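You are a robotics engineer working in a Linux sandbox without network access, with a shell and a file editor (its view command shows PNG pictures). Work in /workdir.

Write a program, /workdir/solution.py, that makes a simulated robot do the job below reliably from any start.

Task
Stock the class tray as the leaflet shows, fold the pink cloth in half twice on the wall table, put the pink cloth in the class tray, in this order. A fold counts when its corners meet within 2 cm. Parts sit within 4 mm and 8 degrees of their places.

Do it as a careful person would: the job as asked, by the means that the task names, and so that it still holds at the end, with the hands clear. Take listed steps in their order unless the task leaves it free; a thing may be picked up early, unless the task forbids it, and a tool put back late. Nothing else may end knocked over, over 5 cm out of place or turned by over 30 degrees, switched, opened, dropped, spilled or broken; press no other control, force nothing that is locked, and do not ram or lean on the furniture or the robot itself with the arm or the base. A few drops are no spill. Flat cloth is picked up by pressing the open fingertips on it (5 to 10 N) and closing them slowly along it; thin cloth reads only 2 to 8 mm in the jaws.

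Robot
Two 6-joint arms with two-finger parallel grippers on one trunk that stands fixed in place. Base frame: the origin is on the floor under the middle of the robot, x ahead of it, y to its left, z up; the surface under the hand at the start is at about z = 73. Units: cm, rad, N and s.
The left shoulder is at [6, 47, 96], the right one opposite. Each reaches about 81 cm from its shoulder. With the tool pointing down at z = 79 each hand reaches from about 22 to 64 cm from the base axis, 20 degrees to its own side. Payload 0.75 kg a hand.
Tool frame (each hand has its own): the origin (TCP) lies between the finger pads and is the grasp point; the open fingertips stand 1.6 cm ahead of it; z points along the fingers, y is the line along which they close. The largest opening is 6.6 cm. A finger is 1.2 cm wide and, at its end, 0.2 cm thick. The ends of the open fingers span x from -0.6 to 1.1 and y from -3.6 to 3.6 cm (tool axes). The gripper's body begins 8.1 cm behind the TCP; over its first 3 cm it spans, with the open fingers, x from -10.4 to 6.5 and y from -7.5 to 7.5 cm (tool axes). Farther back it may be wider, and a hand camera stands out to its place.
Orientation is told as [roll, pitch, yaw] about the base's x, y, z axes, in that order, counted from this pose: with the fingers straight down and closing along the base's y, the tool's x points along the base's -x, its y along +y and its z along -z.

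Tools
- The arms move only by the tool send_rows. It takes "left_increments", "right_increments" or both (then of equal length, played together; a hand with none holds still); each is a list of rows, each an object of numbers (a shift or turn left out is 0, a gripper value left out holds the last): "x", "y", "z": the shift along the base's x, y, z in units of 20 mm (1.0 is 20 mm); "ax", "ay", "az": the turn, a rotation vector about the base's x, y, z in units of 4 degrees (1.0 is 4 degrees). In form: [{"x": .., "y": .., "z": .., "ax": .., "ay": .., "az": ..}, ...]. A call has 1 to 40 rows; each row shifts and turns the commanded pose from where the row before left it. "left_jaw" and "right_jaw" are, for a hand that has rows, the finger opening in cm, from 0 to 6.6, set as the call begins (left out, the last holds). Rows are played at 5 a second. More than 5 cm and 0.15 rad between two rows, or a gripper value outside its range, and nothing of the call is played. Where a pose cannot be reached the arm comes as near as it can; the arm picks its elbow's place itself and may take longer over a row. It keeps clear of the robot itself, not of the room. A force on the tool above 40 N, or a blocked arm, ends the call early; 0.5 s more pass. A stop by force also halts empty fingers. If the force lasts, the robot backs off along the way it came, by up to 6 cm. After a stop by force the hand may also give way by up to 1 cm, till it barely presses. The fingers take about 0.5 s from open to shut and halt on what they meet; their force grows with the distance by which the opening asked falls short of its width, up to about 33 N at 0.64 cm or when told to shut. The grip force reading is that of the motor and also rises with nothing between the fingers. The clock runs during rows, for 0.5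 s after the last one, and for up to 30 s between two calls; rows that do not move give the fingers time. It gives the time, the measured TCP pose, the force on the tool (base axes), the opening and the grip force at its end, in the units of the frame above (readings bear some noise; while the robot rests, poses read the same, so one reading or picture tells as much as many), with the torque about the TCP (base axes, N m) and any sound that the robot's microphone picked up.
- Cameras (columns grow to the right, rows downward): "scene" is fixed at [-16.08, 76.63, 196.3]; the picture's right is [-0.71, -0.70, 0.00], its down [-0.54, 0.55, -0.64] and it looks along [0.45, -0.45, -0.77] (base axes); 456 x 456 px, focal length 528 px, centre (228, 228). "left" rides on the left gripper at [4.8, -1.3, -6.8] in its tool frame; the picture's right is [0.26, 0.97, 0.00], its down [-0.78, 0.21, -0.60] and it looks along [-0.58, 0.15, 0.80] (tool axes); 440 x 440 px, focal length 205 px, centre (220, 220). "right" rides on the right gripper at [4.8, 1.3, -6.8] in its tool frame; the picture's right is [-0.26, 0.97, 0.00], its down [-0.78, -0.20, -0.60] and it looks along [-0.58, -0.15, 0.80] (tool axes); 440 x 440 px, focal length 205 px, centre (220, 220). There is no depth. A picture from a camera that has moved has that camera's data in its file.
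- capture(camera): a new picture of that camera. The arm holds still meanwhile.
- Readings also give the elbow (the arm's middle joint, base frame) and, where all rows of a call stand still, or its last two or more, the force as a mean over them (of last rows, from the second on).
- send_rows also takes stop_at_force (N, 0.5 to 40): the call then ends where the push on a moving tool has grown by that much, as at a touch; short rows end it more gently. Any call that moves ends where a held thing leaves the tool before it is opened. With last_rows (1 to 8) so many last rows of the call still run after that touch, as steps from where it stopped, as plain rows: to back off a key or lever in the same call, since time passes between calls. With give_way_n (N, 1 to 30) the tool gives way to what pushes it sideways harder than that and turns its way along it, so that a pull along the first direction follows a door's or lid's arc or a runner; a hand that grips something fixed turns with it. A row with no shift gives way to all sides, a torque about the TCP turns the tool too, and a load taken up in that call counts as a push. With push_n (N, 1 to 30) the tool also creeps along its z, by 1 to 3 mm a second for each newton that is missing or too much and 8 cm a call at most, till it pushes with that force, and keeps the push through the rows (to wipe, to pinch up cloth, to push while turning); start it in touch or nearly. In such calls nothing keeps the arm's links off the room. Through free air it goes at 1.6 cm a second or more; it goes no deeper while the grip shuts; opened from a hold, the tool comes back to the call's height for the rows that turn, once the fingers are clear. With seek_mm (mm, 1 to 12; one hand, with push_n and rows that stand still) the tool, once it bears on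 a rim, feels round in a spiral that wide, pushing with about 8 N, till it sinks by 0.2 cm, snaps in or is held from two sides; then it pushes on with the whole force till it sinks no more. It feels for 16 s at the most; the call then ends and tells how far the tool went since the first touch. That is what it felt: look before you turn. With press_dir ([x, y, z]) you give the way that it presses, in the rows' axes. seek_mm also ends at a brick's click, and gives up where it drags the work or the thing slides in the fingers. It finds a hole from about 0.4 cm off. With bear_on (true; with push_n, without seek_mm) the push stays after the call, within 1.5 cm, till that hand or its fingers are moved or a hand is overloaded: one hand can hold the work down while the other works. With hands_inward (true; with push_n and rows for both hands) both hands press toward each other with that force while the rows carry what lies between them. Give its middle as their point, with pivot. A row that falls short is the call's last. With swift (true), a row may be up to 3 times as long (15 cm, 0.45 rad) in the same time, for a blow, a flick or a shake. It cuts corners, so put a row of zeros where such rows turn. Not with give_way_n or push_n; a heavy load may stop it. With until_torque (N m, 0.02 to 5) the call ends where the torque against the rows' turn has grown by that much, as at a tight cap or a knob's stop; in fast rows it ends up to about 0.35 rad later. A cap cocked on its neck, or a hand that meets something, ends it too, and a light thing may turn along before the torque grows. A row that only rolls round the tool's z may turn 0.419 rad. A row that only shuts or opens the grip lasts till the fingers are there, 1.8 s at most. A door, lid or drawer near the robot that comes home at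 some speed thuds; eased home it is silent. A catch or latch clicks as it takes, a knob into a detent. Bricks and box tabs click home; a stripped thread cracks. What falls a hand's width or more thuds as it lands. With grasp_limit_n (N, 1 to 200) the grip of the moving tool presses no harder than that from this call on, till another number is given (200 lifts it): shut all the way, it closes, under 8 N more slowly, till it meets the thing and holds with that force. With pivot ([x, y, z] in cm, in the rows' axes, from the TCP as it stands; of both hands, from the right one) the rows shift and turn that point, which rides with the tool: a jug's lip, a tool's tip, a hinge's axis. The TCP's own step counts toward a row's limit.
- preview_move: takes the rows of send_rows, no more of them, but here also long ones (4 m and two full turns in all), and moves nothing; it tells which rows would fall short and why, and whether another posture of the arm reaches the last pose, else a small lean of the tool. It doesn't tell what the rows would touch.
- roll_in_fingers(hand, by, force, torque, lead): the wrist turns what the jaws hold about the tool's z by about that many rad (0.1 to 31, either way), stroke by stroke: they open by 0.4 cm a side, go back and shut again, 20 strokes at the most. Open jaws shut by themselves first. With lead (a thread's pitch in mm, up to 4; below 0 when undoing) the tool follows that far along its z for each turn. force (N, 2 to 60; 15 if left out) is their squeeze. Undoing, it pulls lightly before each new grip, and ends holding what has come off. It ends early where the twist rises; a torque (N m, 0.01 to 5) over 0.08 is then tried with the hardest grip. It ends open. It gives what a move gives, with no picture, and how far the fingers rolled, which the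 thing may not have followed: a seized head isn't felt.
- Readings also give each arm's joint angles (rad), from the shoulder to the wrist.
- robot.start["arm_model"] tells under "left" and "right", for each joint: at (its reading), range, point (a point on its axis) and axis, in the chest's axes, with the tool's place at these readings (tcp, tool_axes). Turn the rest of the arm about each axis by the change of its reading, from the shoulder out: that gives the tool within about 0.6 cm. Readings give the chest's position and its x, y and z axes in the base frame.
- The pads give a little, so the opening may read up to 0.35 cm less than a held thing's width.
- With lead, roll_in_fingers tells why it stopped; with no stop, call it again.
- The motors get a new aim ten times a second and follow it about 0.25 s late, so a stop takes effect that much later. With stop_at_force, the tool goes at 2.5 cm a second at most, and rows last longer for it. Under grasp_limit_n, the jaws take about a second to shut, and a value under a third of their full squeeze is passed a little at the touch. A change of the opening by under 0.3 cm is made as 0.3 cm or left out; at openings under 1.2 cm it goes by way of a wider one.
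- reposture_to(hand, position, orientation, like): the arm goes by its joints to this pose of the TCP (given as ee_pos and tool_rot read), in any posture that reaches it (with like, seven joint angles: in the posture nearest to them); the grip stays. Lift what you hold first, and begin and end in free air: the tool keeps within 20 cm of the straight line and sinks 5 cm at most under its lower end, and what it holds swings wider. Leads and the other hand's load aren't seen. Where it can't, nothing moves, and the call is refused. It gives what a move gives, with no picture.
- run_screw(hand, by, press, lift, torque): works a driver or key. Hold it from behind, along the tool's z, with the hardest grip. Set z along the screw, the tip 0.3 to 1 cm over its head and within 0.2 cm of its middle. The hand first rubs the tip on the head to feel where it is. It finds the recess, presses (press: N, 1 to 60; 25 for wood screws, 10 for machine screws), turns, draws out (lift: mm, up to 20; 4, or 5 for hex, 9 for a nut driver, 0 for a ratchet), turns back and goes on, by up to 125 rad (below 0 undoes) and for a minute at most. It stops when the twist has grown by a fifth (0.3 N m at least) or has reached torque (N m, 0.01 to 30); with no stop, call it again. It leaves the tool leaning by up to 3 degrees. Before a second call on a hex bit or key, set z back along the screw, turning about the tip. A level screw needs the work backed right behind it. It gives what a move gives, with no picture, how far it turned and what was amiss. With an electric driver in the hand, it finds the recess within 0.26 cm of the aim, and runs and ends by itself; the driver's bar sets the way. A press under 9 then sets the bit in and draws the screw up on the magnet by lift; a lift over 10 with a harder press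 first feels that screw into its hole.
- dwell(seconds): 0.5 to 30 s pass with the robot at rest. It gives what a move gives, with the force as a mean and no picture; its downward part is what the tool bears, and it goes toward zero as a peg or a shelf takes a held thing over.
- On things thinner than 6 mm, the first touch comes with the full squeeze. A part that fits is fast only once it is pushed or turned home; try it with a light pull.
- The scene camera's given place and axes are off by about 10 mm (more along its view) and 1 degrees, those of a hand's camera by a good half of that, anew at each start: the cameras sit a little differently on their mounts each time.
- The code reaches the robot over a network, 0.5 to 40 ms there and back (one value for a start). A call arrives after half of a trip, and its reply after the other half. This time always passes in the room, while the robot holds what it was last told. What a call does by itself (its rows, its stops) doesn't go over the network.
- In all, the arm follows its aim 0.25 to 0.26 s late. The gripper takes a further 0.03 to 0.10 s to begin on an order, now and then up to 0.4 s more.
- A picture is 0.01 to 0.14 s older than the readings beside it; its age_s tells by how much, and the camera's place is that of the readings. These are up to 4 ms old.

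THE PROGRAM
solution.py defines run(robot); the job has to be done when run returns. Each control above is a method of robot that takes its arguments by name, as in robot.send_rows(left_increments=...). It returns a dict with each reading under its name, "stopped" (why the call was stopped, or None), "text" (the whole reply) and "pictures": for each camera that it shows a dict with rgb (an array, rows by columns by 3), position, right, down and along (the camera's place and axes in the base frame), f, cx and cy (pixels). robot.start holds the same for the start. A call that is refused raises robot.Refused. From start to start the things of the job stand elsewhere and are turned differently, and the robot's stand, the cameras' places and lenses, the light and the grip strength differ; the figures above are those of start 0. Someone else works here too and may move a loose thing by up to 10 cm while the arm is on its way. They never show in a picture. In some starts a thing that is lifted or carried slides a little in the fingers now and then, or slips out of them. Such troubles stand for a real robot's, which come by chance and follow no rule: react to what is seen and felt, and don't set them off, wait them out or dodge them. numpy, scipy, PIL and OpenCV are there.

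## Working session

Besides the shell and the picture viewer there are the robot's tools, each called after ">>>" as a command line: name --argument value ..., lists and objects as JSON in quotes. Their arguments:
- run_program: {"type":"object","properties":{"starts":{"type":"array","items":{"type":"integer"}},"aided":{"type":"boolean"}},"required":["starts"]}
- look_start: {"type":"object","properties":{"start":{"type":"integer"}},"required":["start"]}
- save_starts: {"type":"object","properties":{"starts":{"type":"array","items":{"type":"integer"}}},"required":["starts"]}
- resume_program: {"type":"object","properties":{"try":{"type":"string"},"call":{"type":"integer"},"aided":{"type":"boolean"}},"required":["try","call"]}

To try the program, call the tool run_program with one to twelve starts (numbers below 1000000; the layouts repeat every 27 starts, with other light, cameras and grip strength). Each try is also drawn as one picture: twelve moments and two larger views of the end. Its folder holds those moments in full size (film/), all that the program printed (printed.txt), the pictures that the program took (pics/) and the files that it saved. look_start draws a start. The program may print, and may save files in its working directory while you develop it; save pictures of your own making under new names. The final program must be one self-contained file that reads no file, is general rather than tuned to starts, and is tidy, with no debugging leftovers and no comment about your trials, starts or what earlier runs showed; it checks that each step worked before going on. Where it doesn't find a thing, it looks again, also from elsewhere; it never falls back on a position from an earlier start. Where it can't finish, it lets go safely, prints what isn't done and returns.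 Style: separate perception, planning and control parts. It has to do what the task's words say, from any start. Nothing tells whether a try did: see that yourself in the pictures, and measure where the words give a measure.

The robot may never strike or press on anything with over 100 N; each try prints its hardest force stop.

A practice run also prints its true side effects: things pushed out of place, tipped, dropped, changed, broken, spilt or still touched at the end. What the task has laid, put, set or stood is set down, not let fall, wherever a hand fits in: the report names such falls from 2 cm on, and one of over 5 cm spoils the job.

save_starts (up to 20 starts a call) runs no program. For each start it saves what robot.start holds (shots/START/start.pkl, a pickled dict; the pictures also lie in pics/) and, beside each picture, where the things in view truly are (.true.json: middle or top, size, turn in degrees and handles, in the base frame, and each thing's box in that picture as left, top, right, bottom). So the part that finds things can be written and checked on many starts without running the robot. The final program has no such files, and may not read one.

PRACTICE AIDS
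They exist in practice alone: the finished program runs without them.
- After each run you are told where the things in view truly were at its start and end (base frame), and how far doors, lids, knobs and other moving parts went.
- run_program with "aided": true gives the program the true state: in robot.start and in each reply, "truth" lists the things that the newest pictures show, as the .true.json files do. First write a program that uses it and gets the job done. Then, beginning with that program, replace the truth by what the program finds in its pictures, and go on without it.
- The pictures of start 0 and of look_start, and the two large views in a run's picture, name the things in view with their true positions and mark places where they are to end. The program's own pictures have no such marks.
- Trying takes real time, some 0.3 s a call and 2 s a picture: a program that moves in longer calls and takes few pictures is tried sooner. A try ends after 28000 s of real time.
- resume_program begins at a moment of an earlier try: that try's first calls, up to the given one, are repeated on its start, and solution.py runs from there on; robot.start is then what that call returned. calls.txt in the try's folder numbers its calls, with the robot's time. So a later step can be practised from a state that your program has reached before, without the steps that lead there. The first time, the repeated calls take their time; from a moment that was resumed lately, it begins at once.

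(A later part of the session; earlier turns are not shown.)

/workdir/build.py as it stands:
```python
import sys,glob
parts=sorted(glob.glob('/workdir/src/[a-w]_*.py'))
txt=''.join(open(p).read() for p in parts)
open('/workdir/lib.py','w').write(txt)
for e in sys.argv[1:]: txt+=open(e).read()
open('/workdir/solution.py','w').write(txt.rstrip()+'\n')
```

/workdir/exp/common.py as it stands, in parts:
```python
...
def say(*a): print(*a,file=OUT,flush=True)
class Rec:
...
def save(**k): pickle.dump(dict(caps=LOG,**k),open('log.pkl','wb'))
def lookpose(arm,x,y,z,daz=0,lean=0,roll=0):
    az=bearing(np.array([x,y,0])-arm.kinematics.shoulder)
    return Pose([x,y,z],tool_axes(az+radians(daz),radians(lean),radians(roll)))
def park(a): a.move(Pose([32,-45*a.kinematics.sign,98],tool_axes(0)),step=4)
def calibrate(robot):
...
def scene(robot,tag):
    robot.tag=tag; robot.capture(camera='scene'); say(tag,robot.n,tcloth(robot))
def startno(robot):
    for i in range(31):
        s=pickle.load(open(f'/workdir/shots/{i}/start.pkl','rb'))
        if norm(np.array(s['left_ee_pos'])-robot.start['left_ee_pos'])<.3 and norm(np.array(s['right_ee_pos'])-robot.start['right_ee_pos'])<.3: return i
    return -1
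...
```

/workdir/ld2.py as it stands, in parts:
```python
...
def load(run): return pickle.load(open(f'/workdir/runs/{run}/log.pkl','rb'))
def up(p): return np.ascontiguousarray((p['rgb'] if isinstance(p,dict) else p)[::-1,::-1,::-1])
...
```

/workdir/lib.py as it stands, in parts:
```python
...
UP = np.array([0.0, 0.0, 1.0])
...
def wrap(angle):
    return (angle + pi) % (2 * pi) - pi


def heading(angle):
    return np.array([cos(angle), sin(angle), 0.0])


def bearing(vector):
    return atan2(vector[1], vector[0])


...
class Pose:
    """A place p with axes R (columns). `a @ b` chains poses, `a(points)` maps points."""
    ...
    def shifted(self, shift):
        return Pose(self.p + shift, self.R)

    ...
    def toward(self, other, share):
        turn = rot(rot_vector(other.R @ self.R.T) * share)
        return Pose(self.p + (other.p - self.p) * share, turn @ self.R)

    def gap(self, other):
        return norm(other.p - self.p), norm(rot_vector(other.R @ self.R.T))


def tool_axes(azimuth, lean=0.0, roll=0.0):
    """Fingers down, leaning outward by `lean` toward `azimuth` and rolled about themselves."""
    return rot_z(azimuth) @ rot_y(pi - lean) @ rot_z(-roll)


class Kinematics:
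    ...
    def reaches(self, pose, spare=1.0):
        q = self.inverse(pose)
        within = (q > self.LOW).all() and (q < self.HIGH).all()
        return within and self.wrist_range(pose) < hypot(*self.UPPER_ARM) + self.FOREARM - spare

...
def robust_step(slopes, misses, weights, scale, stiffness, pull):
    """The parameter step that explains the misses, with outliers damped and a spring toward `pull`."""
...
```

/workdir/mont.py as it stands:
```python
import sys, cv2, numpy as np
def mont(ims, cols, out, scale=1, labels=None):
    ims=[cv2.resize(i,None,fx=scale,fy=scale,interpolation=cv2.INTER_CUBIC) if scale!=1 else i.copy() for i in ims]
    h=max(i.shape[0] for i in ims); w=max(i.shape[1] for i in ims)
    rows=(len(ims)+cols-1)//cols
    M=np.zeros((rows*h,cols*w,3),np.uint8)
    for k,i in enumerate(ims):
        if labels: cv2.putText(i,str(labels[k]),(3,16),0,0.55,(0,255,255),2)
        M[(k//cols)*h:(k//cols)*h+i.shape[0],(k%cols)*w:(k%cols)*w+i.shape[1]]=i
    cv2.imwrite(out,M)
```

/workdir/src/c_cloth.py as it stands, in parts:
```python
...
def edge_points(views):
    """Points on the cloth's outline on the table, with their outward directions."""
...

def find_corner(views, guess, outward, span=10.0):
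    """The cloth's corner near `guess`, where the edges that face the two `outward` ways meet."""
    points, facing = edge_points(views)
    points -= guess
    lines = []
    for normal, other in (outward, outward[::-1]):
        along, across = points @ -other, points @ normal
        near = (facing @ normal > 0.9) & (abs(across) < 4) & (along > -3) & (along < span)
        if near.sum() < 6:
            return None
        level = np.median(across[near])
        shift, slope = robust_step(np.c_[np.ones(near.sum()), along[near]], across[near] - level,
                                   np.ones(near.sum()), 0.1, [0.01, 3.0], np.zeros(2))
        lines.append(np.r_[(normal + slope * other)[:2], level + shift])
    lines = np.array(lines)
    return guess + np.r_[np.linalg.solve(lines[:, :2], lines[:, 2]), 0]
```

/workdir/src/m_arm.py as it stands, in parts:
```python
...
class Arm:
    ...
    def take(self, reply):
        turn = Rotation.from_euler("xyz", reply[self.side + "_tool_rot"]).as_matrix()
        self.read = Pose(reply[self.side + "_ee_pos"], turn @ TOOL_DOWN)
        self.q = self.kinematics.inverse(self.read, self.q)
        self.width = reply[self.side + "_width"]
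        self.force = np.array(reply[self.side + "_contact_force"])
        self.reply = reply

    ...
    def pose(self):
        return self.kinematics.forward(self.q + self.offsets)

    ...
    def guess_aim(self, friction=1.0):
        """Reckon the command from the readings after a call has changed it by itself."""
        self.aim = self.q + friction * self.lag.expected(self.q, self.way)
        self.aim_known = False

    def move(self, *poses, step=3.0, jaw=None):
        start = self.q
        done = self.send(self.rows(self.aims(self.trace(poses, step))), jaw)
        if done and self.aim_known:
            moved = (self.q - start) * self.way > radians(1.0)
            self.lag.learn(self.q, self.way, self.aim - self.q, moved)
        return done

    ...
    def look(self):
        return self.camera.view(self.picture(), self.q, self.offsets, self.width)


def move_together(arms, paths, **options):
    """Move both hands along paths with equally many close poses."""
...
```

>>> run_program --starts '[0,1,2,4]' --aided true

```text
start 0: the program ran to its end; ended at 114 s after 101 calls; force stops 0; side effects: none; picture: runs/008_start0/film.png
truly, at the start (base frame, cm): class tray middle [53.4, -29.7, 76.4], turned -93.0 degrees; ribbon spool middle [43.7, 37.9, 74.5], turned 152.0 degrees; ribbon spool middle [48.1, 51.1, 74.2], turned -62.0 degrees; ribbon spool middle [45.3, 25.8, 73.9], turned 90.0 degrees; ribbon spool middle [36.4, 48.5, 74.4], turned -161.0 degrees; ribbon spool middle [73.2, 49.2, 73.9], turned -35.0 degrees; stamen tube middle [35.3, 34.2, 76.4], turned -33.0 degrees; stamen tube middle [38.0, 26.5, 73.9], turned 175.0 degrees; stamen tube middle [51.9, 33.8, 77.0], turned -110.0 degrees; stamen tube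 middle [72.5, 34.0, 76.4], turned -66.0 degrees; tint pot middle [57.7, 36.3, 75.7], turned -70.0 degrees; tint pot middle [59.5, 43.9, 75.7], turned 123.0 degrees; pink cloth middle [49.1, 2.8, 73.1], its own corners [[35.4, 19.5, 73.1], [35.0, -13.7, 73.1], [62.6, -13.5, 73.1], [63.2, 18.7, 73.1]], 98% lying open; wall table top [56.0, 5.0, 73.0], turned -90.0 degrees; class tray top [47.6, -29.4, 73.5], turned -93.0 degrees
truly, at the end (base frame, cm): class tray middle [53.4, -29.7, 76.4], turned -93.0 degrees; ribbon spool middle [43.7, 37.9, 74.5], turned 152.0 degrees; ribbon spool middle [48.1, 51.1, 74.2], turned -62.0 degrees; ribbon spool middle [45.3, 25.8, 73.9], turned 90.0 degrees; ribbon spool middle [36.4, 48.5, 74.4], turned -161.0 degrees; ribbon spool middle [73.2, 49.2, 73.9], turned -35.0 degrees; stamen tube middle [35.3, 34.2, 76.4], turned -33.0 degrees; stamen tube middle [38.0, 26.5, 73.9], turned 175.0 degrees; stamen tube middle [51.9, 33.8, 77.0], turned -110.0 degrees; stamen tube middle [72.5, 34.0, 76.4], turned -66.0 degrees; tint pot middle [57.7, 36.3, 75.7], turned -70.0 degrees; tint pot middle [59.5, 43.9, 75.7], turned 123.0 degrees; pink cloth middle [40.3, 1.6, 73.3], its own corners [[33.1, 17.7, 73.1], [37.3, -15.7, 73.1], [39.0, -14.4, 73.4], [37.2, 17.2, 73.3]], 43% lying open; wall table top [56.0, 5.0, 73.0], turned -90.0 degrees; class tray top [47.6, -29.4, 73.5], turned -93.0 degrees; leaflet middle [72.6, 7.3, 87.7], turned -88.0 degrees

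start 1: the program ran to its end; ended at 115 s after 101 calls; force stops 1, the hardest at 40 N; side effects: none; picture: runs/008_start1/film.png
truly, at the start (base frame, cm): class tray middle [58.3, -30.8, 76.4], turned -88.0 degrees; ribbon spool middle [35.8, 43.5, 74.3], turned 88.0 degrees; ribbon spool middle [53.8, 51.9, 73.9], turned 106.0 degrees; ribbon spool middle [40.4, 51.0, 74.2], turned -170.0 degrees; ribbon spool middle [48.6, 32.9, 74.5], turned -166.0 degrees; ribbon spool middle [40.9, 26.0, 73.9], turned -171.0 degrees; stamen tube middle [75.9, 39.3, 76.4], turned 57.0 degrees; stamen tube middle [56.9, 26.5, 73.9], turned 169.0 degrees; stamen tube middle [60.5, 52.0, 76.4], turned 2.0 degrees; stamen tube middle [47.2, 26.2, 76.4], turned -57.0 degrees; tint pot middle [74.5, 48.4, 75.1], turned 117.0 degrees; tint pot middle [53.3, 39.5, 75.7], turned 139.0 degrees; pink cloth middle [51.6, 3.7, 73.1], its own corners [[36.9, 19.6, 73.1], [38.5, -13.7, 73.1], [66.3, -11.8, 73.4], [64.8, 20.3, 73.1]], 100% lying open; wall table top [56.0, 5.0, 73.0], turned -90.0 degrees; class tray top [52.6, -31.0, 73.5], turned -88.0 degrees; parts board middle [52.2, 39.5, 74.1], turned -90.0 degrees
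truly, at the end (base frame, cm): class tray middle [58.3, -30.8, 76.4], turned -88.0 degrees; ribbon spool middle [35.8, 43.5, 74.3], turned 88.0 degrees; ribbon spool middle [53.8, 51.9, 73.9], turned 106.0 degrees; ribbon spool middle [40.4, 51.0, 74.2], turned -170.0 degrees; ribbon spool middle [48.6, 32.9, 74.5], turned -166.0 degrees; ribbon spool middle [40.9, 26.0, 73.9], turned -171.0 degrees; stamen tube middle [75.9, 39.3, 76.4], turned 57.0 degrees; stamen tube middle [56.9, 26.5, 73.9], turned 169.0 degrees; stamen tube middle [60.5, 52.0, 76.4], turned 2.0 degrees; stamen tube middle [47.2, 26.2, 76.4], turned -57.0 degrees; tint pot middle [74.5, 48.4, 75.1], turned 117.0 degrees; tint pot middle [53.3, 39.5, 75.7], turned 139.0 degrees; pink cloth middle [43.1, 6.6, 73.2], its own corners [[32.7, 21.0, 73.1], [40.1, -11.8, 73.1], [39.0, -8.1, 74.4], [38.9, 19.7, 75.2]], 52% lying open; wall table top [56.0, 5.0, 73.0], turned -90.0 degrees; leaflet middle [73.0, 7.5, 87.7], turned -88.0 degrees; parts board middle [52.2, 39.5, 74.1], turned -90.0 degrees

start 2: the program ran to its end; ended at 116 s after 101 calls; force stops 0; side effects: none; picture: runs/008_start2/film.png
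truly, at the start (base frame, cm): class tray middle [57.0, -24.6, 76.4], turned -87.0 degrees; ribbon spool middle [52.1, 56.9, 73.9], turned 166.0 degrees; ribbon spool middle [74.0, 44.2, 73.9], turned -91.0 degrees; ribbon spool middle [38.1, 32.3, 73.9], turned -172.0 degrees; ribbon spool middle [50.8, 49.8, 74.5], turned 129.0 degrees; ribbon spool middle [72.7, 52.5, 73.9], turned -101.0 degrees; stamen tube middle [74.0, 36.9, 76.4], turned 88.0 degrees; stamen tube middle [34.1, 54.3, 76.4], turned -94.0 degrees; stamen tube middle [52.4, 30.9, 76.4], turned -92.0 degrees; stamen tube middle [66.8, 39.8, 77.0], turned 174.0 degrees; tint pot middle [63.2, 31.4, 75.1], turned 22.0 degrees; tint pot middle [40.2, 46.0, 75.7], turned -87.0 degrees; pink cloth middle [48.8, 8.4, 73.1], its own corners [[35.8, 25.7, 73.1], [33.9, -7.5, 73.1], [61.6, -8.4, 73.1], [63.6, 23.6, 73.1]], 100% lying open; wall table top [56.0, 10.0, 73.0], turned -90.0 degrees; class tray top [51.2, -24.9, 73.5], turned -87.0 degrees
truly, at the end (base frame, cm): class tray middle [57.0, -24.6, 76.4], turned -87.0 degrees; ribbon spool middle [52.1, 56.9, 73.9], turned 166.0 degrees; ribbon spool middle [74.0, 44.2, 73.9], turned -91.0 degrees; ribbon spool middle [38.1, 32.3, 73.9], turned -172.0 degrees; ribbon spool middle [50.8, 49.8, 74.5], turned 129.0 degrees; ribbon spool middle [72.7, 52.5, 73.9], turned -101.0 degrees; stamen tube middle [74.0, 36.9, 76.4], turned 88.0 degrees; stamen tube middle [34.1, 54.3, 76.4], turned -94.0 degrees; stamen tube middle [52.4, 30.9, 76.4], turned -92.0 degrees; stamen tube middle [66.8, 39.8, 77.0], turned 174.0 degrees; tint pot middle [63.2, 31.4, 75.1], turned 22.0 degrees; tint pot middle [40.2, 46.0, 75.7], turned -87.0 degrees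; pink cloth middle [41.9, 10.8, 73.2], its own corners [[33.2, 26.8, 73.1], [36.0, -6.9, 73.1], [36.5, -4.2, 74.4], [35.1, 25.6, 74.9]], 52% lying open; wall table top [56.0, 10.0, 73.0], turned -90.0 degrees; class tray top [51.2, -24.9, 73.5], turned -87.0 degrees; leaflet middle [73.5, 11.5, 87.7], turned -90.0 degrees

start 4: the program ran to its end; ended at 113 s after 101 calls; force stops 0; side effects: none; picture: runs/008_start4/film.png
truly, at the start (base frame, cm): class tray middle [55.1, -29.8, 76.4], turned -89.0 degrees; ribbon spool middle [72.6, 33.5, 73.9], turned -86.0 degrees; ribbon spool middle [46.5, 51.0, 74.2], turned -174.0 degrees; ribbon spool middle [37.5, 48.3, 74.5], turned 25.0 degrees; ribbon spool middle [55.9, 44.5, 74.5], turned 57.0 degrees; ribbon spool middle [55.8, 30.5, 74.5], turned 140.0 degrees; stamen tube middle [56.1, 36.4, 77.0], turned -92.0 degrees; stamen tube middle [64.4, 52.2, 76.4], turned 81.0 degrees; stamen tube middle [33.4, 34.4, 76.4], turned 56.0 degrees; stamen tube middle [57.7, 52.2, 76.4], turned 152.0 degrees; tint pot middle [73.7, 43.4, 75.1], turned -152.0 degrees; tint pot middle [72.5, 52.7, 75.1], turned -40.0 degrees; pink cloth middle [48.2, 8.0, 73.1], its own corners [[34.5, 24.7, 73.1], [34.1, -8.5, 73.1], [61.8, -8.3, 73.1], [62.3, 23.9, 73.1]], 98% lying open; wall table top [56.0, 5.0, 73.0], turned -90.0 degrees; class tray top [49.4, -29.9, 73.5], turned -89.0 degrees
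truly, at the end (base frame, cm): class tray middle [55.1, -29.8, 76.4], turned -89.0 degrees; ribbon spool middle [72.6, 33.5, 73.9], turned -86.0 degrees; ribbon spool middle [46.5, 51.0, 74.2], turned -174.0 degrees; ribbon spool middle [37.5, 48.3, 74.5], turned 25.0 degrees; ribbon spool middle [55.9, 44.5, 74.5], turned 57.0 degrees; ribbon spool middle [55.8, 30.5, 74.5], turned 140.0 degrees; stamen tube middle [56.1, 36.4, 77.0], turned -92.0 degrees; stamen tube middle [64.4, 52.2, 76.4], turned 81.0 degrees; stamen tube middle [33.4, 34.4, 76.4], turned 56.0 degrees; stamen tube middle [57.7, 52.2, 76.4], turned 152.0 degrees; tint pot middle [73.7, 43.4, 75.1], turned -152.0 degrees; tint pot middle [72.5, 52.7, 75.1], turned -40.0 degrees; pink cloth middle [44.1, 11.7, 73.1], its own corners [[30.4, 21.4, 67.2], [41.1, -8.8, 73.1], [63.5, 6.5, 73.1], [39.5, 25.6, 73.4]], 75% lying open; wall table top [56.0, 5.0, 73.0], turned -90.0 degrees; class tray top [49.4, -29.9, 73.5], turned -89.0 degrees; leaflet middle [72.5, 6.7, 87.7], turned -91.0 degrees
```

```bash
cd /workdir && for r in 0 1 2 4; do grep -v -E "^(/work|offs)" runs/008_start$r/out.txt | sed 's/array//; s/  */ /g' | cut -c1-200 | head -$([ $r = 0 ] && echo 60 || echo 26); done; cat > t0.py <<'E'
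from ld2 import *
ims=[];lab=[]
for r in (0,1,2,4):
    C=[p for p in load(f'008_start{r}')['caps'] if p['tag']!='cloth' and p['cam']!='scene']
    for i in (2,5,8,9,10,11): ims.append(cv2.resize(up(C[i])[170:370,130:330],(260,260),interpolation=cv2.INTER_CUBIC))
    ims.append(cv2.resize(up(C[12])[100:440,50:390],(260,260)))
mont(ims,7,'v/a.png')
E
python t0.py
```

```text
corner [63.15 18.55 73.12] [63.05 18.63 73.12] (([ 35.4, 19.5, 73.1, 35. , -13.7, 73.1, 62.6, -13.5, 73.1, 63.2, 18.7, 73.1]), 74.1, 0.98)
left err [-0.02 0.13 0.04] [ 2.4 -1. 3.8] 16.0
pressed [ 0.13 0.08 -0.09] [-9.8 5.1 9.5] 48.3
w 0.19 7.7 52.6
shut [ 0.35 0.03 -0.11] [ 0.6 0.2 10.2] 0.15 32.6 53.5
lift [0.09 0.32 0.95] 0.15 33.0
corner [ 62.6 -13.86 73.12] [ 62.97 -13.38 73.12] (([ 36.3, 21. , 73.1, 35.5, -12.9, 73.1, 63.1, -13.1, 73.1, 62. , 19.1, 73.1]), 75.2, 1.0)
right err [-0.04 -0.03 0.1 ] [-15.1 -10.3 4.4] 20.0
pressed [ 0.32 0.18 -0.14] [-4.8 -5.2 6.5] 62.1
w 0.22 8.5 66.3
shut [ 0.66 0.62 -0.17] [15.1 8.9 12.2] 0.15 32.8 67.2
lift [0.46 0.67 0.05] 0.15 33.0
pinched 53 (([ 36.6, 19.9, 73.1, 37.4, -14.1, 73.1, 62.6, -10.5, 73.7, 61.9, 18.8, 73.1]), 75.5, 0.97)
[ 0.01 -0.36 0.14] [-0.09 0.33 0.36] 0.15 0.15
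k0 55 (([ 36.6, 19.9, 73.1, 37.3, -14.1, 73.1, 56.3, -10.9, 80.5, 55.8, 18.6, 78.1]), 81.8, 0.74)
[-0.13 -0.81 0.15] [-0.35 0.65 0.74] 0.15 0.15
k6 57 (([ 36.7, 19.9, 73.1, 37.2, -14.1, 73.1, 49.7, -11.2, 82.3, 49.8, 18.1, 79.1]), 83.6, 0.55)
[-0.41 -1.38 0.08] [-0.44 0.95 0.84] 0.15 0.15
k12 59 (([ 36. , 19.6, 73.1, 37.1, -14.2, 73.1, 43.3, -11.6, 77.9, 43.5, 17.9, 74.5]), 79.1, 0.51)
[-0.05 -1.65 0.06] [-0.4 1.49 0.92] 0.15 0.15
k18 63 (([ 33.3, 19.2, 73.1, 37.1, -14.6, 73.1, 37.2, -11.7, 76.1, 37.8, 18.2, 73.2]), 77.3, 0.43)
open 68 (([ 33.1, 17.7, 73.1, 37.3, -15.7, 73.1, 39. , -14.4, 73.4, 37.2, 17.2, 73.3]), 75.0, 0.43)
end 73 (([ 33.1, 17.7, 73.1, 37.3, -15.7, 73.1, 39. , -14.4, 73.4, 37.2, 17.2, 73.3]), 75.0, 0.43)
[ 0.11 -0.14 0.7 ] [ 0.1 -0.64 0.6 0.3 -0.36 -0.17] [ 4.6 -1.6 4.1] [0.18, 0.17, -0.04]
[ 0.09 -0.16 0.27] [ 0.07 -0.67 0.6 0.3 -0.33 -0.2 ] [ 2.6 -1.5 3. ] [0.19, 0.15, -0.05]
[ 0.1 -0.17 -0.04] [ 0.09 -0.45 0.34 0.24 -0.18 -0.16] [ 3.5 -1.3 7.3] [0.12, 0.26, 0.01]
[ 0.1 -0.17 -0.05] [ 0.09 -0.04 0.28 0.23 -0.53 -0.15] [-1.7 3.8 10.7] [0.22, 0.38, 0.02]
[ 0.12 -0.17 -0.06] [ 0.11 0.34 0.31 0.23 -0.93 -0.13] [ 8.3 -4.9 17.1] [0.36, 0.58, -0.02]
[ 0.12 -0.17 -0.06] [ 0.11 0.91 -0.06 0.22 -1.02 -0.12] [-0.3 0.6 19.7] [0.4, 0.62, 0.06]
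[ 0.13 -0.17 -0.07] [ 0.11 1.33 -0.13 0.22 -1.37 -0.11] [-7.3 7. 24.1] [0.48, 0.71, 0.03]
[ 0.14 -0.17 -0.08] [ 0.12 1.75 -0.21 0.21 -1.71 -0.09] [-2. 1.9 28.6] [0.57, 0.84, 0.02]
[ 0.15 -0.18 -0.08] [ 0.1 2.25 -0.42 0.27 -1.94 -0.12] [-9. 7.1 32.9] [0.64, 0.96, 0.02]
[ 0.13 -0.07 1.01] [-0.13 -0.41 -0.59 0.03 -0.59 -0.15] [-15.7 13.2 5.1] [0.25, 0.14, 0.04]
[ 0.16 -0.03 0.51] [-0.06 -0.44 -0.8 -0.17 -0.25 0.16] [-10.9 9.9 4.6] [0.2, 0.13, 0.0]
[ 0.19 -0.04 0.32] [-0.05 -0.28 -0.69 -0.19 -0.51 0.19] [-18.7 16.5 7.3] [0.23, 0.18, 0.0]
[ 0.32 -0.16 0.32] [-0.06 -0.1 -0.42 -0.14 -0.62 0.12] [-17.3 16.2 9.2] [0.25, 0.15, -0.01]
[ 0.44 -0.28 0.31] [-0.06 0.06 -0.1 -0.2 -0.76 0.15] [-16.1 13.7 9. ] [0.21, 0.19, 0.01]
[ 0.52 -0.35 0.31] [-0.05 0.46 -0.23 -0.25 -0.74 0.19] [-16.6 14. 9.9] [0.25, 0.22, 0.02]
[ 0.68 -0.48 0.31] [-0.01 0.57 0.16 -0.5 -0.84 0.5 ] [-12.7 12.3 14.7] [0.31, 0.29, 0.02]
[ 0.77 -0.58 0.31] [-0.04 1.01 -0.14 -0.3 -0.52 0.27] [-12.5 11.3 17.9] [0.36, 0.41, 0.02]
[ 0.86 -0.64 0.31] [-0.02 1.47 -0.47 -0.38 -0.25 0.33] [-2.3 1.3 15.7] [0.41, 0.37, -0.01]
corner [64.33 20.54 73.12] [64.44 20.41 73.12] (([ 36.9, 19.6, 73.1, 38.5, -13.7, 73.1, 66.3, -11.8, 73.4, 64.8, 20.3, 73.1]), 74.1, 1.0)
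left err [ 0.06 -0.2 0.42] [-9.4 3.7 4.1] 24.000000000000004
pressed [ 0.22 -0.29 0.09] [-12.4 5.6 6.3] 48.3
w 0.2 8.1 52.4
shut [ 0.63 -0.52 0.1 ] [-4.4 2.5 9.5] 0.15 32.8 53.4
lift [ 0.53 -0.55 0.89] 0.15 32.7
corner [ 65.87 -11.93 73.12] [ 66.14 -11.66 73.12] (([ 38.5, 21.3, 73.1, 38.7, -12.7, 73.1, 66.3, -11.8, 73.4, 64.3, 19.3, 73.1]), 74.7, 0.99)
right err [-0.05 0.19 0.4 ] [-18.3 -10.4 4.6] 32.0
pressed [0.13 0.32 0.01] [-14.1 -8.3 8.1] 62.2
w 0.18 7.1 66.3
shut [ 0.46 0.64 -0.02] [-7.9 -4.9 10.1] 0.15 33.4 67.2
lift [0.29 0.74 0.57] 0.15 33.4
pinched 53 (([ 38.6, 20.6, 73.1, 39.7, -13.4, 73.1, 65.5, -9.3, 73.6, 64.3, 19.2, 73.2]), 74.9, 0.98)
[-0.08 -0.3 -0.02] [-0.06 0.28 0.18] 0.17 0.15
k0 55 (([ 37.4, 20.2, 73.1, 39.5, -13.7, 73.1, 59.1, -9.8, 76.3, 58.1, 19.2, 75. ]), 77.6, 0.8)
[-0.58 -0.77 -0.26] [-0.36 0.63 0.29] 0.2 0.15
k6 57 (([ 37.1, 20.2, 73.1, 39.6, -13.7, 73.1, 52.4, -10.3, 76.9, 51.7, 19.2, 75.4]), 78.0, 0.66)
[-0.49 -0.97 -0.53] [-0.46 1.22 0.64] 0.21 0.17
k12 59 (([ 36. , 20.1, 73.1, 39.8, -13.6, 73.1, 46.1, -10.6, 76.1, 45.6, 19.3, 73.9]), 77.1, 0.57)
STOP 62 stopped in row 6 (right hand): the held thing left the tool; the commanded pose is now the measured one
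[ 0.1 0.11 -0.47] [-0.15 -0.4 -0.19] 0.17 0.0
k18 63 (([ 32.9, 20.8, 73.1, 40.1, -11.8, 73.1, 39. , -8.1, 74.4, 39.6, 20.7, 73.2]), 75.3, 0.51)
open 68 (([ 32.7, 21. , 73.1, 40.1, -11.8, 73.1, 39. , -8.1, 74.4, 39.7, 20.9, 73.3]), 75.7, 0.52)
end 73 (([ 32.7, 21. , 73.1, 40.1, -11.8, 73.1, 39. , -8.1, 74.4, 38.9, 19.7, 75.2]), 76.6, 0.52)
[0.06 0.07 0.63] [-0.08 -0.18 -0.36 0.17 0.07 0.13] [ 3.7 -3.5 3.7] [0.23, 0.16, 0.0]
[0.05 0.07 0.21] [-0.08 -0.17 -0.43 0.17 0.13 0.13] [ 3.6 -2.8 3. ] [0.25, 0.16, -0.02]
corner [63.45 24.44 73.12] [63.33 24.14 73.12] (([35.8, 25.7, 73.1, 33.9, -7.5, 73.1, 61.6, -8.4, 73.1, 63.6, 23.6, 73.1]), 74.1, 1.0)
left err [ 0.18 -0.03 0.42] [-5.3 2.9 3.4] 16.0
pressed [ 0.33 -0.12 0.09] [-10.8 4.1 6.9] 49.0
w 0.19 13.1 53.1
shut [ 0.67 -0.37 0.09] [-3.9 2.1 10.4] 0.19 12.9 54.0
lift [ 0.53 -0.43 1.16] 0.19 12.7
corner [61.51 -8. 73.12] [62.48 -6.99 73.12] (([37.2, 27.2, 73.1, 34.8, -6.7, 73.1, 62.6, -7.7, 73.1, 63.6, 22.5, 73.7]), 75.3, 0.99)
right err [0.14 0.11 0.56] [-11.3 -9.3 4.2] 28.0
pressed [ 0.22 0.18 -0.12] [-11.8 -9.6 6.9] 63.0
w 0.19 5.9 68.8
shut [ 0.61 0.44 -0.12] [1.1 0. 7.8] 0.19 5.0 69.7
lift [0.41 0.35 0.13] 0.19 4.9
pinched 53 (([37.4, 25.8, 73.1, 36.6, -8.1, 73.1, 61.6, -5.5, 73.4, 63.5, 22.5, 73.9]), 75.5, 0.98)
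[ 0.09 -0.14 -0.09] [-0.06 0.18 0.02] 0.19 0.19
k0 55 (([36.3, 26.2, 73.1, 34.9, -7.7, 73.1, 55.3, -5.8, 76.3, 57.4, 23.1, 75.4]), 77.2, 0.81)
[ 0.02 -0.17 -0.26] [-0.01 0.3 0.27] 0.22 0.24
k6 57 (([35.6, 26.3, 73.1, 35.3, -7.6, 73.1, 50. , -5.2, 78. , 51. , 23.8, 75.7]), 78.6, 0.68)
[ 0.11 -0.48 -0.16] [-0. 0.54 0.55] 0.24 0.29
k12 59 (([35.3, 26.4, 73.1, 35.3, -7.5, 73.1, 43.5, -5.2, 77. , 44.8, 24.3, 74.6]), 77.6, 0.57)
STOP 62 stopped in row 4 (right hand): the held thing left the tool; the commanded pose is now the measured one
[ 3.09 -0.3 0.18] [3.26 0.34 0.79] 0.19 0.05
k18 63 (([33.2, 26.8, 73.1, 36. , -6.9, 73.1, 36.4, -4.1, 74.4, 41.4, 25.3, 73.8]), 75.7, 0.52)
open 68 (([33.2, 26.8, 73.1, 36. , -6.9, 73.1, 36.4, -4.1, 74.4, 42.1, 25.9, 74. ]), 76.7, 0.52)
end 73 (([33.2, 26.8, 73.1, 36. , -6.9, 73.1, 36.5, -4.2, 74.4, 35.1, 25.6, 74.9]), 74.9, 0.52)
[-0.02 -0.08 0.66] [-0.01 -0.69 0.09 0.02 -0.28 0.09] [-4.5 4. 3. ] [0.19, 0.16, -0.07]
[ 0.12 -0.18 0.56] [-0. -0.45 0.22 0.02 -0.25 0.21] [ 5.7 -4.3 3.1] [0.18, 0.16, 0.01]
corner [62.1 23.95 73.12] [61.97 24.1 73.12] (([34.5, 24.7, 73.1, 34.1, -8.5, 73.1, 61.8, -8.3, 73.1, 62.3, 23.9, 73.1]), 74.1, 0.98)
left err [0.01 0.01 0.21] [-13. 5.7 3.3] 16.0
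pressed [ 0.37 -0.12 0.04] [-12.3 6.4 8.7] 47.8
w 0.23 7.5 52.0
shut [ 0.73 -0.31 0.04] [-1.1 -0.1 10.7] 0.2 33.3 52.9
lift [ 0.67 -0.29 1.16] 0.16 32.8
corner [61.5 -8.59 73.12] [62.06 -8.1 73.12] (([36. , 26.4, 73.1, 34.6, -7.6, 73.1, 62.3, -8.1, 73.1, 62.2, 22.6, 74.2]), 75.3, 1.0)
right err [ 0.07 -0.04 0.44] [-15.4 -11.3 4. ] 26.0
pressed [0.23 0.12 0.1 ] [-14.7 -10.5 8.3] 61.7
w 0.0 25.8 66.4
shut [0.53 0.62 0.09] [-5.6 -3.2 9.7] 0.0 25.9 67.3
lift [0.63 0.62 0.6 ] 0.0 25.5
pinched 53 (([36.4, 25.2, 73.1, 36.2, -8.8, 73.1, 63.5, -8. , 73.1, 62.2, 22.7, 74.4]), 75.5, 1.0)
[-0.09 -0.13 -0.22] [-0.08 -0.02 0.07] 0.16 0.0
k0 55 (([34.4, 24.9, 73.1, 37.2, -9. , 73.1, 64.4, -5.7, 73.1, 56. , 22.9, 79.5]), 80.7, 0.93)
[-0.66 -0.56 -0.71] [-0.09 0.05 0.11] 0.16 0.0
k6 57 (([31.3, 24.2, 73. , 38.7, -9. , 73.1, 65.2, -1.8, 73.1, 49.7, 23.4, 80.7]), 81.9, 0.87)
[-0.22 0.1 -0.87] [-0.26 -0.06 0.08] 0.16 0.0
k12 59 (([30.2, 23.9, 72.6, 39.3, -8.9, 73.1, 64.3, 1.5, 73.1, 43.8, 24.2, 76.5]), 77.6, 0.78)
[-0.15 -0.02 -0.87] [-0.27 -0.13 -0.02] 0.2 0.0
k18 63 (([30.9, 21.1, 66.2, 41. , -8.5, 73.1, 62.8, 7.1, 73.1, 37.6, 24.6, 74.6]), 75.7, 0.72)
open 68 (([30.6, 21.1, 66.2, 41. , -8.5, 73.1, 62.8, 7.1, 73.1, 37.6, 25.8, 73.3]), 74.7, 0.72)
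end 73 (([30.6, 21.1, 66.2, 41. , -8.5, 73.1, 62.8, 7.1, 73.1, 37.6, 25.8, 73.3]), 74.7, 0.72)
[ 0.28 -0.19 0.82] [-0.07 -0.84 0.27 0.08 -0.62 -0.09] [-6.7 5.1 2.8] [0.2, 0.14, -0.03]
[ 0.3 -0.19 0.46] [-0.06 -0.71 0.07 0.08 -0.44 -0.04] [-5.7 4.6 2.7] [0.2, 0.13, 0.01]
[ 0.29 -0.19 0.24] [-0.06 -0.6 0.22 0.07 -0.75 -0.08] [-12.4 9.5 6.2] [0.22, 0.15, -0.02]
```

View /workdir/v/a.png

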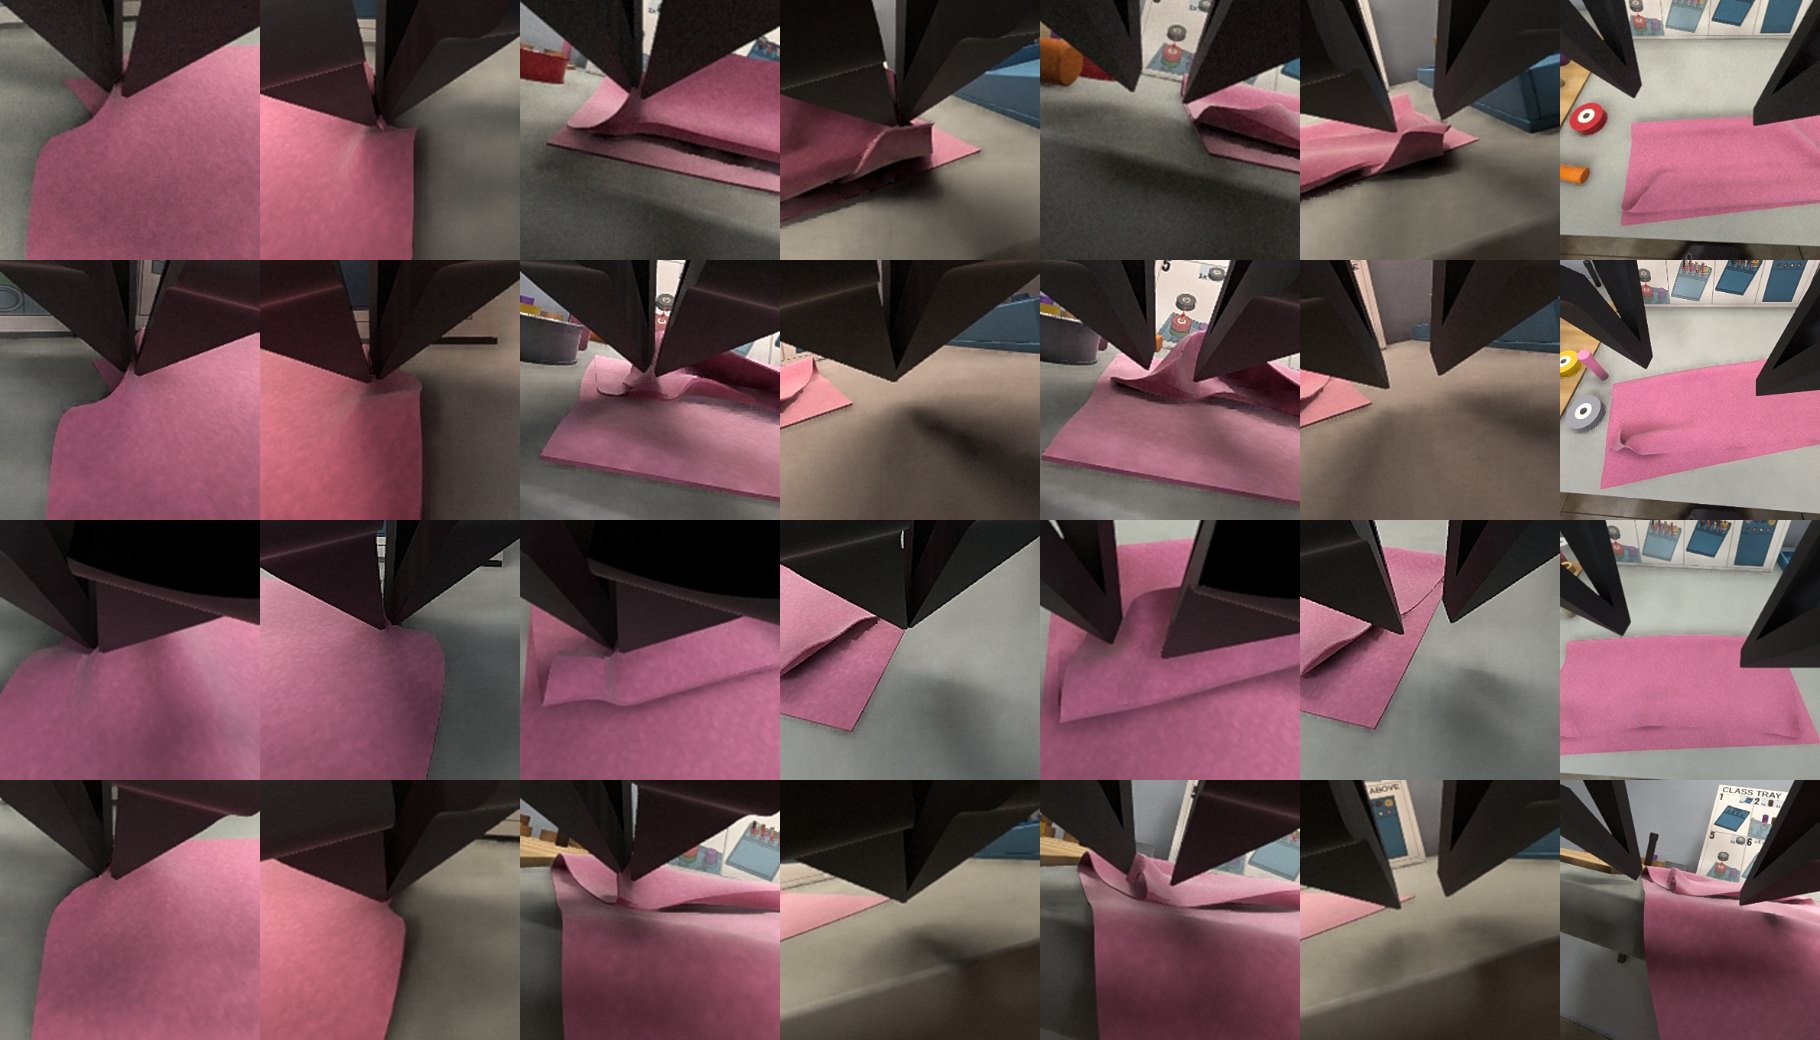

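```bash
cd /workdir && cat > t0.py <<'E'
import json,numpy as np
for i in range(27):
    T=json.load(open(f'shots/{i}/pics/000_scene.true.json'))['things']
    g=lambda n:[t for t in T if t['name']==n]
    c=np.array(g('pink cloth')[0]['corners']);tb=g('wall table')[0]['top'];tr=[t for t in g('class tray') if 'centre' in t]
    print(i,'table',tb[:2],'cloth',c.mean(0)[:2].round(0),c[:,0].min(),c[:,0].max(),'tray',tr and (tr[0]['centre'][:2],tr[0]['yaw']))
E
python t0.py
python - <<'E'
s=open('/workdir/src/c_cloth.py').read()
s=s[:s.index('def find_corner')]
s+='''def find_cloth(views, yaw):
    """The corners of the cloth as it lies, anticlockwise from the near right one of a cloth turned by `yaw`."""
    points, facing = edge_points(views)
    if len(points) < 30:
        return None
    angles = np.arctan2(facing[:, 1], facing[:, 0])
    yaw += np.angle(np.exp(4j * (angles - yaw)).sum()) / 4
    middle = np.median(points, 0)
    lines = []
    for k in (2, 3, 0, 1):
        normal = heading(yaw + k * pi / 2)
        along = np.cross(UP, normal)
        side = points[facing @ normal > 0.87] - middle
        if len(side) < 6:
            return None
        level = np.median(side @ normal)
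        shift, slope = robust_step(np.c_[np.ones(len(side)), side @ along], side @ normal - level,
                                   np.ones(len(side)), 0.15, [0.01, 3.0], np.zeros(2))
        lines.append(np.r_[(normal - slope * along)[:2], level + shift])
    lines = np.array(lines)
    return np.array([middle + np.r_[np.linalg.solve(lines[[k, (k + 1) % 4], :2], lines[[k, (k + 1) % 4], 2]), 0]
                     for k in range(4)])


'''
open('/workdir/src/c_cloth.py','w').write(s)
E
cat > exp/fold2.py <<'E'
TIP=np.array([0.29,0,1.6])
def tippose(p,R): return Pose(p-R@TIP,R)
def fitpose(a,p,head,least=0,roll=0,spare=1.5):
    rad=bearing(p-a.kinematics.shoulder);best=None
    for off in range(0,50,5):
        h=head+np.sign(wrap(rad-head))*min(radians(off),abs(wrap(rad-head)))
        for lean in range(least,52,3):
            Rt=tool_axes(h,radians(lean),roll)
            if all(a.kinematics.reaches(tippose(p+UP*z,Rt),spare) for z in(0,16)):
                c=off+.5*lean
                if best is None or c<best[0]: best=(c,Rt,off,lean)
                break
    if best is None: say('no pose',a.side,p);return tool_axes(rad,.8,roll)
    return best[1]
def both(arms,rows,jaw=None,**k):
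    for a in arms:
        k[a.side+'_increments']=[{}]*rows
        if jaw is not None: k[a.side+'_jaw']=jaw
    r=arms[0].robot.send_rows(**k)
    for a in arms:a.take(r)
def glide(arms,goals,step=1.5):
    n=max(max(2,ceil(a.pose.gap(g)[0]/step),ceil(a.pose.gap(g)[1]/.08)) for a,g in zip(arms,goals))
    return move_together(arms,[[a.pose.toward(g,s) for s in np.arange(1,n+1)/n] for a,g in zip(arms,goals)])
def pinch(arms,poses,w,force=6):
    robot=arms[0].robot
    for a,P in zip(arms,poses): a.move(P.shifted(UP*2),jaw=w);a.move(P.shifted(UP*.5),step=1)
    both(arms,3,push_n=force,press_dir=[0,0,-1]);say('pressed',[(a.pose.p-P.p,a.force[2]) for a,P in zip(arms,poses)])
    both(arms,10,0,push_n=force,press_dir=[0,0,-1],grasp_limit_n=6);both(arms,2,0,grasp_limit_n=200)
    say('shut',[(a.pose.p-P.p,a.width,a.reply[a.side+'_gripper_force']) for a,P in zip(arms,poses)])
    for a in arms:a.look()
    glide(arms,[a.pose.shifted(UP*3) for a in arms],1)
    for a in arms:a.guess_aim()
    say('lift',[(a.width,a.reply[a.side+'_gripper_force']) for a in arms])
def lay(arms,length,end,way,posefn,drag=3):
    "end: final tip points"
    robot=arms[0].robot
    glide(arms,[a.pose.shifted(UP*(73+length+1.5-a.pose(TIP)[2])) for a in arms]);scene(robot,'hang')
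    for a in arms:a.look()
    top=[e-way*(length+drag)+UP*(length+.5) for e in end];low=[e+UP*1.0 for e in end]
    A=[posefn(a,p) for a,p in zip(arms,top)];B=[posefn(a,p) for a,p in zip(arms,low)]
    glide(arms,[tippose(p,Ra) for p,Ra in zip(top,A)]);both(arms,4)
    paths=[]
    for e,Ra,Rb in zip(end,A,B):
        path=[]
        for s in np.linspace(0,1,25)[1:]:
            d=s*(length+drag);z=np.interp(d,[0,1.5,4.5,length+drag],[length+.5,length-1.2,length-2.8,1.0])
            path.append(tippose(e-way*(length+drag-d)+UP*z,Pose(e,Ra).toward(Pose(e,Rb),s).R))
        paths.append(path)
    move_together(arms,[p[:10] for p in paths]);scene(robot,'half')
    for a in arms:a.look()
    move_together(arms,[p[10:] for p in paths]);scene(robot,'down');say([(a.pose.p-p[-1].p,a.width) for a,p in zip(arms,paths)])
    both(arms,3,2.0)
    glide(arms,[a.pose.shifted(way*1.0+UP*2) for a in arms],1);glide(arms,[a.pose.shifted(UP*8) for a in arms],2);scene(robot,'laid')
def run(robot):
    robot=Rec(robot);no=startno(robot);say(no)
    L,R,c=calibrate(robot);arms=(L,R)
    NL,NR,FR,FL=c;yaw=bearing(FL+FR-NL-NR);ex=heading(yaw);ey=np.cross(UP,ex);w={0:3,1:3,2:4,4:2.4}[no]
    poses=[]
    for a,s in((L,1),(R,-1)):
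        g=((NL+FL)/2 if s>0 else (NR+FR)/2)-s*ey*2
        Rt=fitpose(a,g,yaw-s*pi/2)
        a.move(tippose(g+UP*16,Rt));robot.tag='hover';q=find_cloth([a.look()],yaw)
        g2=g if q is None else ((q[2]+q[3])/2 if s>0 else (q[0]+q[1])/2)-s*ey*2;say('mid',g,g2-g,tcloth(robot))
        poses.append(tippose(g2,Rt))
    pinch(arms,poses,w)
    tb=[t for t in robot.start['truth'] if t['name']=='wall table'][0]['top']
    span=norm((L.pose(TIP)-R.pose(TIP))[:2])-.2;y0=c[:,1].mean();skew=radians(10);ex=heading(skew);ey=np.cross(UP,ex)
    mid=np.array([tb[0]-22.85+4.5+13.85,y0,73.1])
    lay(arms,13.85,[mid+ey*span/2,mid-ey*span/2],ex,lambda a,p:fitpose(a,p,skew+a.kinematics.sign*pi/2))
    park(R);L.move(lookpose(L,mid[0]-6,y0+3,92,0,0,45),jaw=6.6);robot.tag='strip'
    q=find_cloth([L.look()],skew);say('strip',q[:,:2].ravel(),norm(q-np.roll(q,1,0),axis=1))
    yaw=bearing(q[1]+q[2]-q[0]-q[3]);ex=heading(yaw);ey=np.cross(UP,ex)
    far=(q[1]+q[2])/2-ex*1.8;near=(q[0]+q[3])/2+ex*1.8
    fn=lambda a,p:fitpose(a,p,yaw) if a is L else fitpose(a,p,yaw,45)
    poses=[tippose(far,fn(L,far)),tippose(near,fn(R,near))]
    L.move(poses[0].shifted(UP*5));R.move(poses[1].shifted(UP*12-ey*15),poses[1].shifted(UP*5),jaw=6.6);robot.tag='tandem';R.look();L.look()
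    pinch(arms,poses,w+.5)
    span=norm((L.pose(TIP)-R.pose(TIP))[:2])-.2;mid=(far+near)/2-ey*12
    lay(arms,16.65,[mid+ex*span/2,mid-ex*span/2],-ey,fn)
    L.move(L.pose.shifted([0,20,5]));park(L)
    R.move(lookpose(R,mid[0]-3,mid[1]+3,90,0,10,-45),jaw=6.6);robot.tag='square'
    q=find_cloth([R.look()],yaw);say('square',q[:,:2].ravel(),norm(q-np.roll(q,1,0),axis=1))
    yaw=bearing(q[1]+q[2]-q[0]-q[3]);ex=heading(yaw);ey=np.cross(UP,ex)
    g=(q[0]+q[1])/2+ey*(w/2+1.3);P=tippose(g,fitpose(R,g,yaw));R.move(P.shifted(UP*6))
    pinch([R],[P],w+1)
    tr=[t for t in robot.start['truth'] if t['name']=='class tray' and 'top' in t][0];ty=radians(tr['yaw']+90);way=-np.cross(UP,heading(ty))
    lay([R],14,[np.array(tr['top'])+way*7],way,lambda a,p:fitpose(a,p,ty))
    R.move(lookpose(R,tr['top'][0]-3,tr['top'][1],90,0,0,-20),jaw=6.6);robot.tag='tray';R.look()
    save()
E
cat >> exp/common.py <<'E'
def tcloth(robot):
    t=[t for t in robot.truth or [] if t['name']=='pink cloth']
    if not t: return None
    c=np.array(t[0]['own_corners']);return ' | '.join(' '.join(map(str,p)) for p in c)+f" top {t[0]['top_z']} open {t[0]['lies_open']} spread {norm(c[:,None]-c,axis=2).max():.1f}"
E
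python build.py exp/common.py exp/fold2.py
```

```text
0 table [56.0, 5.0] cloth [49.  3.] 35.0 63.2 tray ([53.4, -29.7], -93.0)
1 table [56.0, 5.0] cloth [52.  4.] 36.9 66.3 tray ([58.3, -30.8], -88.0)
2 table [56.0, 10.0] cloth [49.  8.] 33.9 63.6 tray ([57.0, -24.6], -87.0)
3 table [51.1, 5.0] cloth [45.  4.] 30.0 60.7 tray ([51.9, -31.5], -90.0)
4 table [56.0, 5.0] cloth [48.  8.] 34.1 62.3 tray ([55.1, -29.8], -89.0)Traceback (most recent call last):
  File "/workdir/t0.py", line 5, in <module>
    c=np.array(g('pink cloth')[0]['corners']);tb=g('wall table')[0]['top'];tr=[t for t in g('class tray') if 'centre' in t]
                                                 ~~~~~~~~~~~~~~~^^^
IndexError: list index out of range
```

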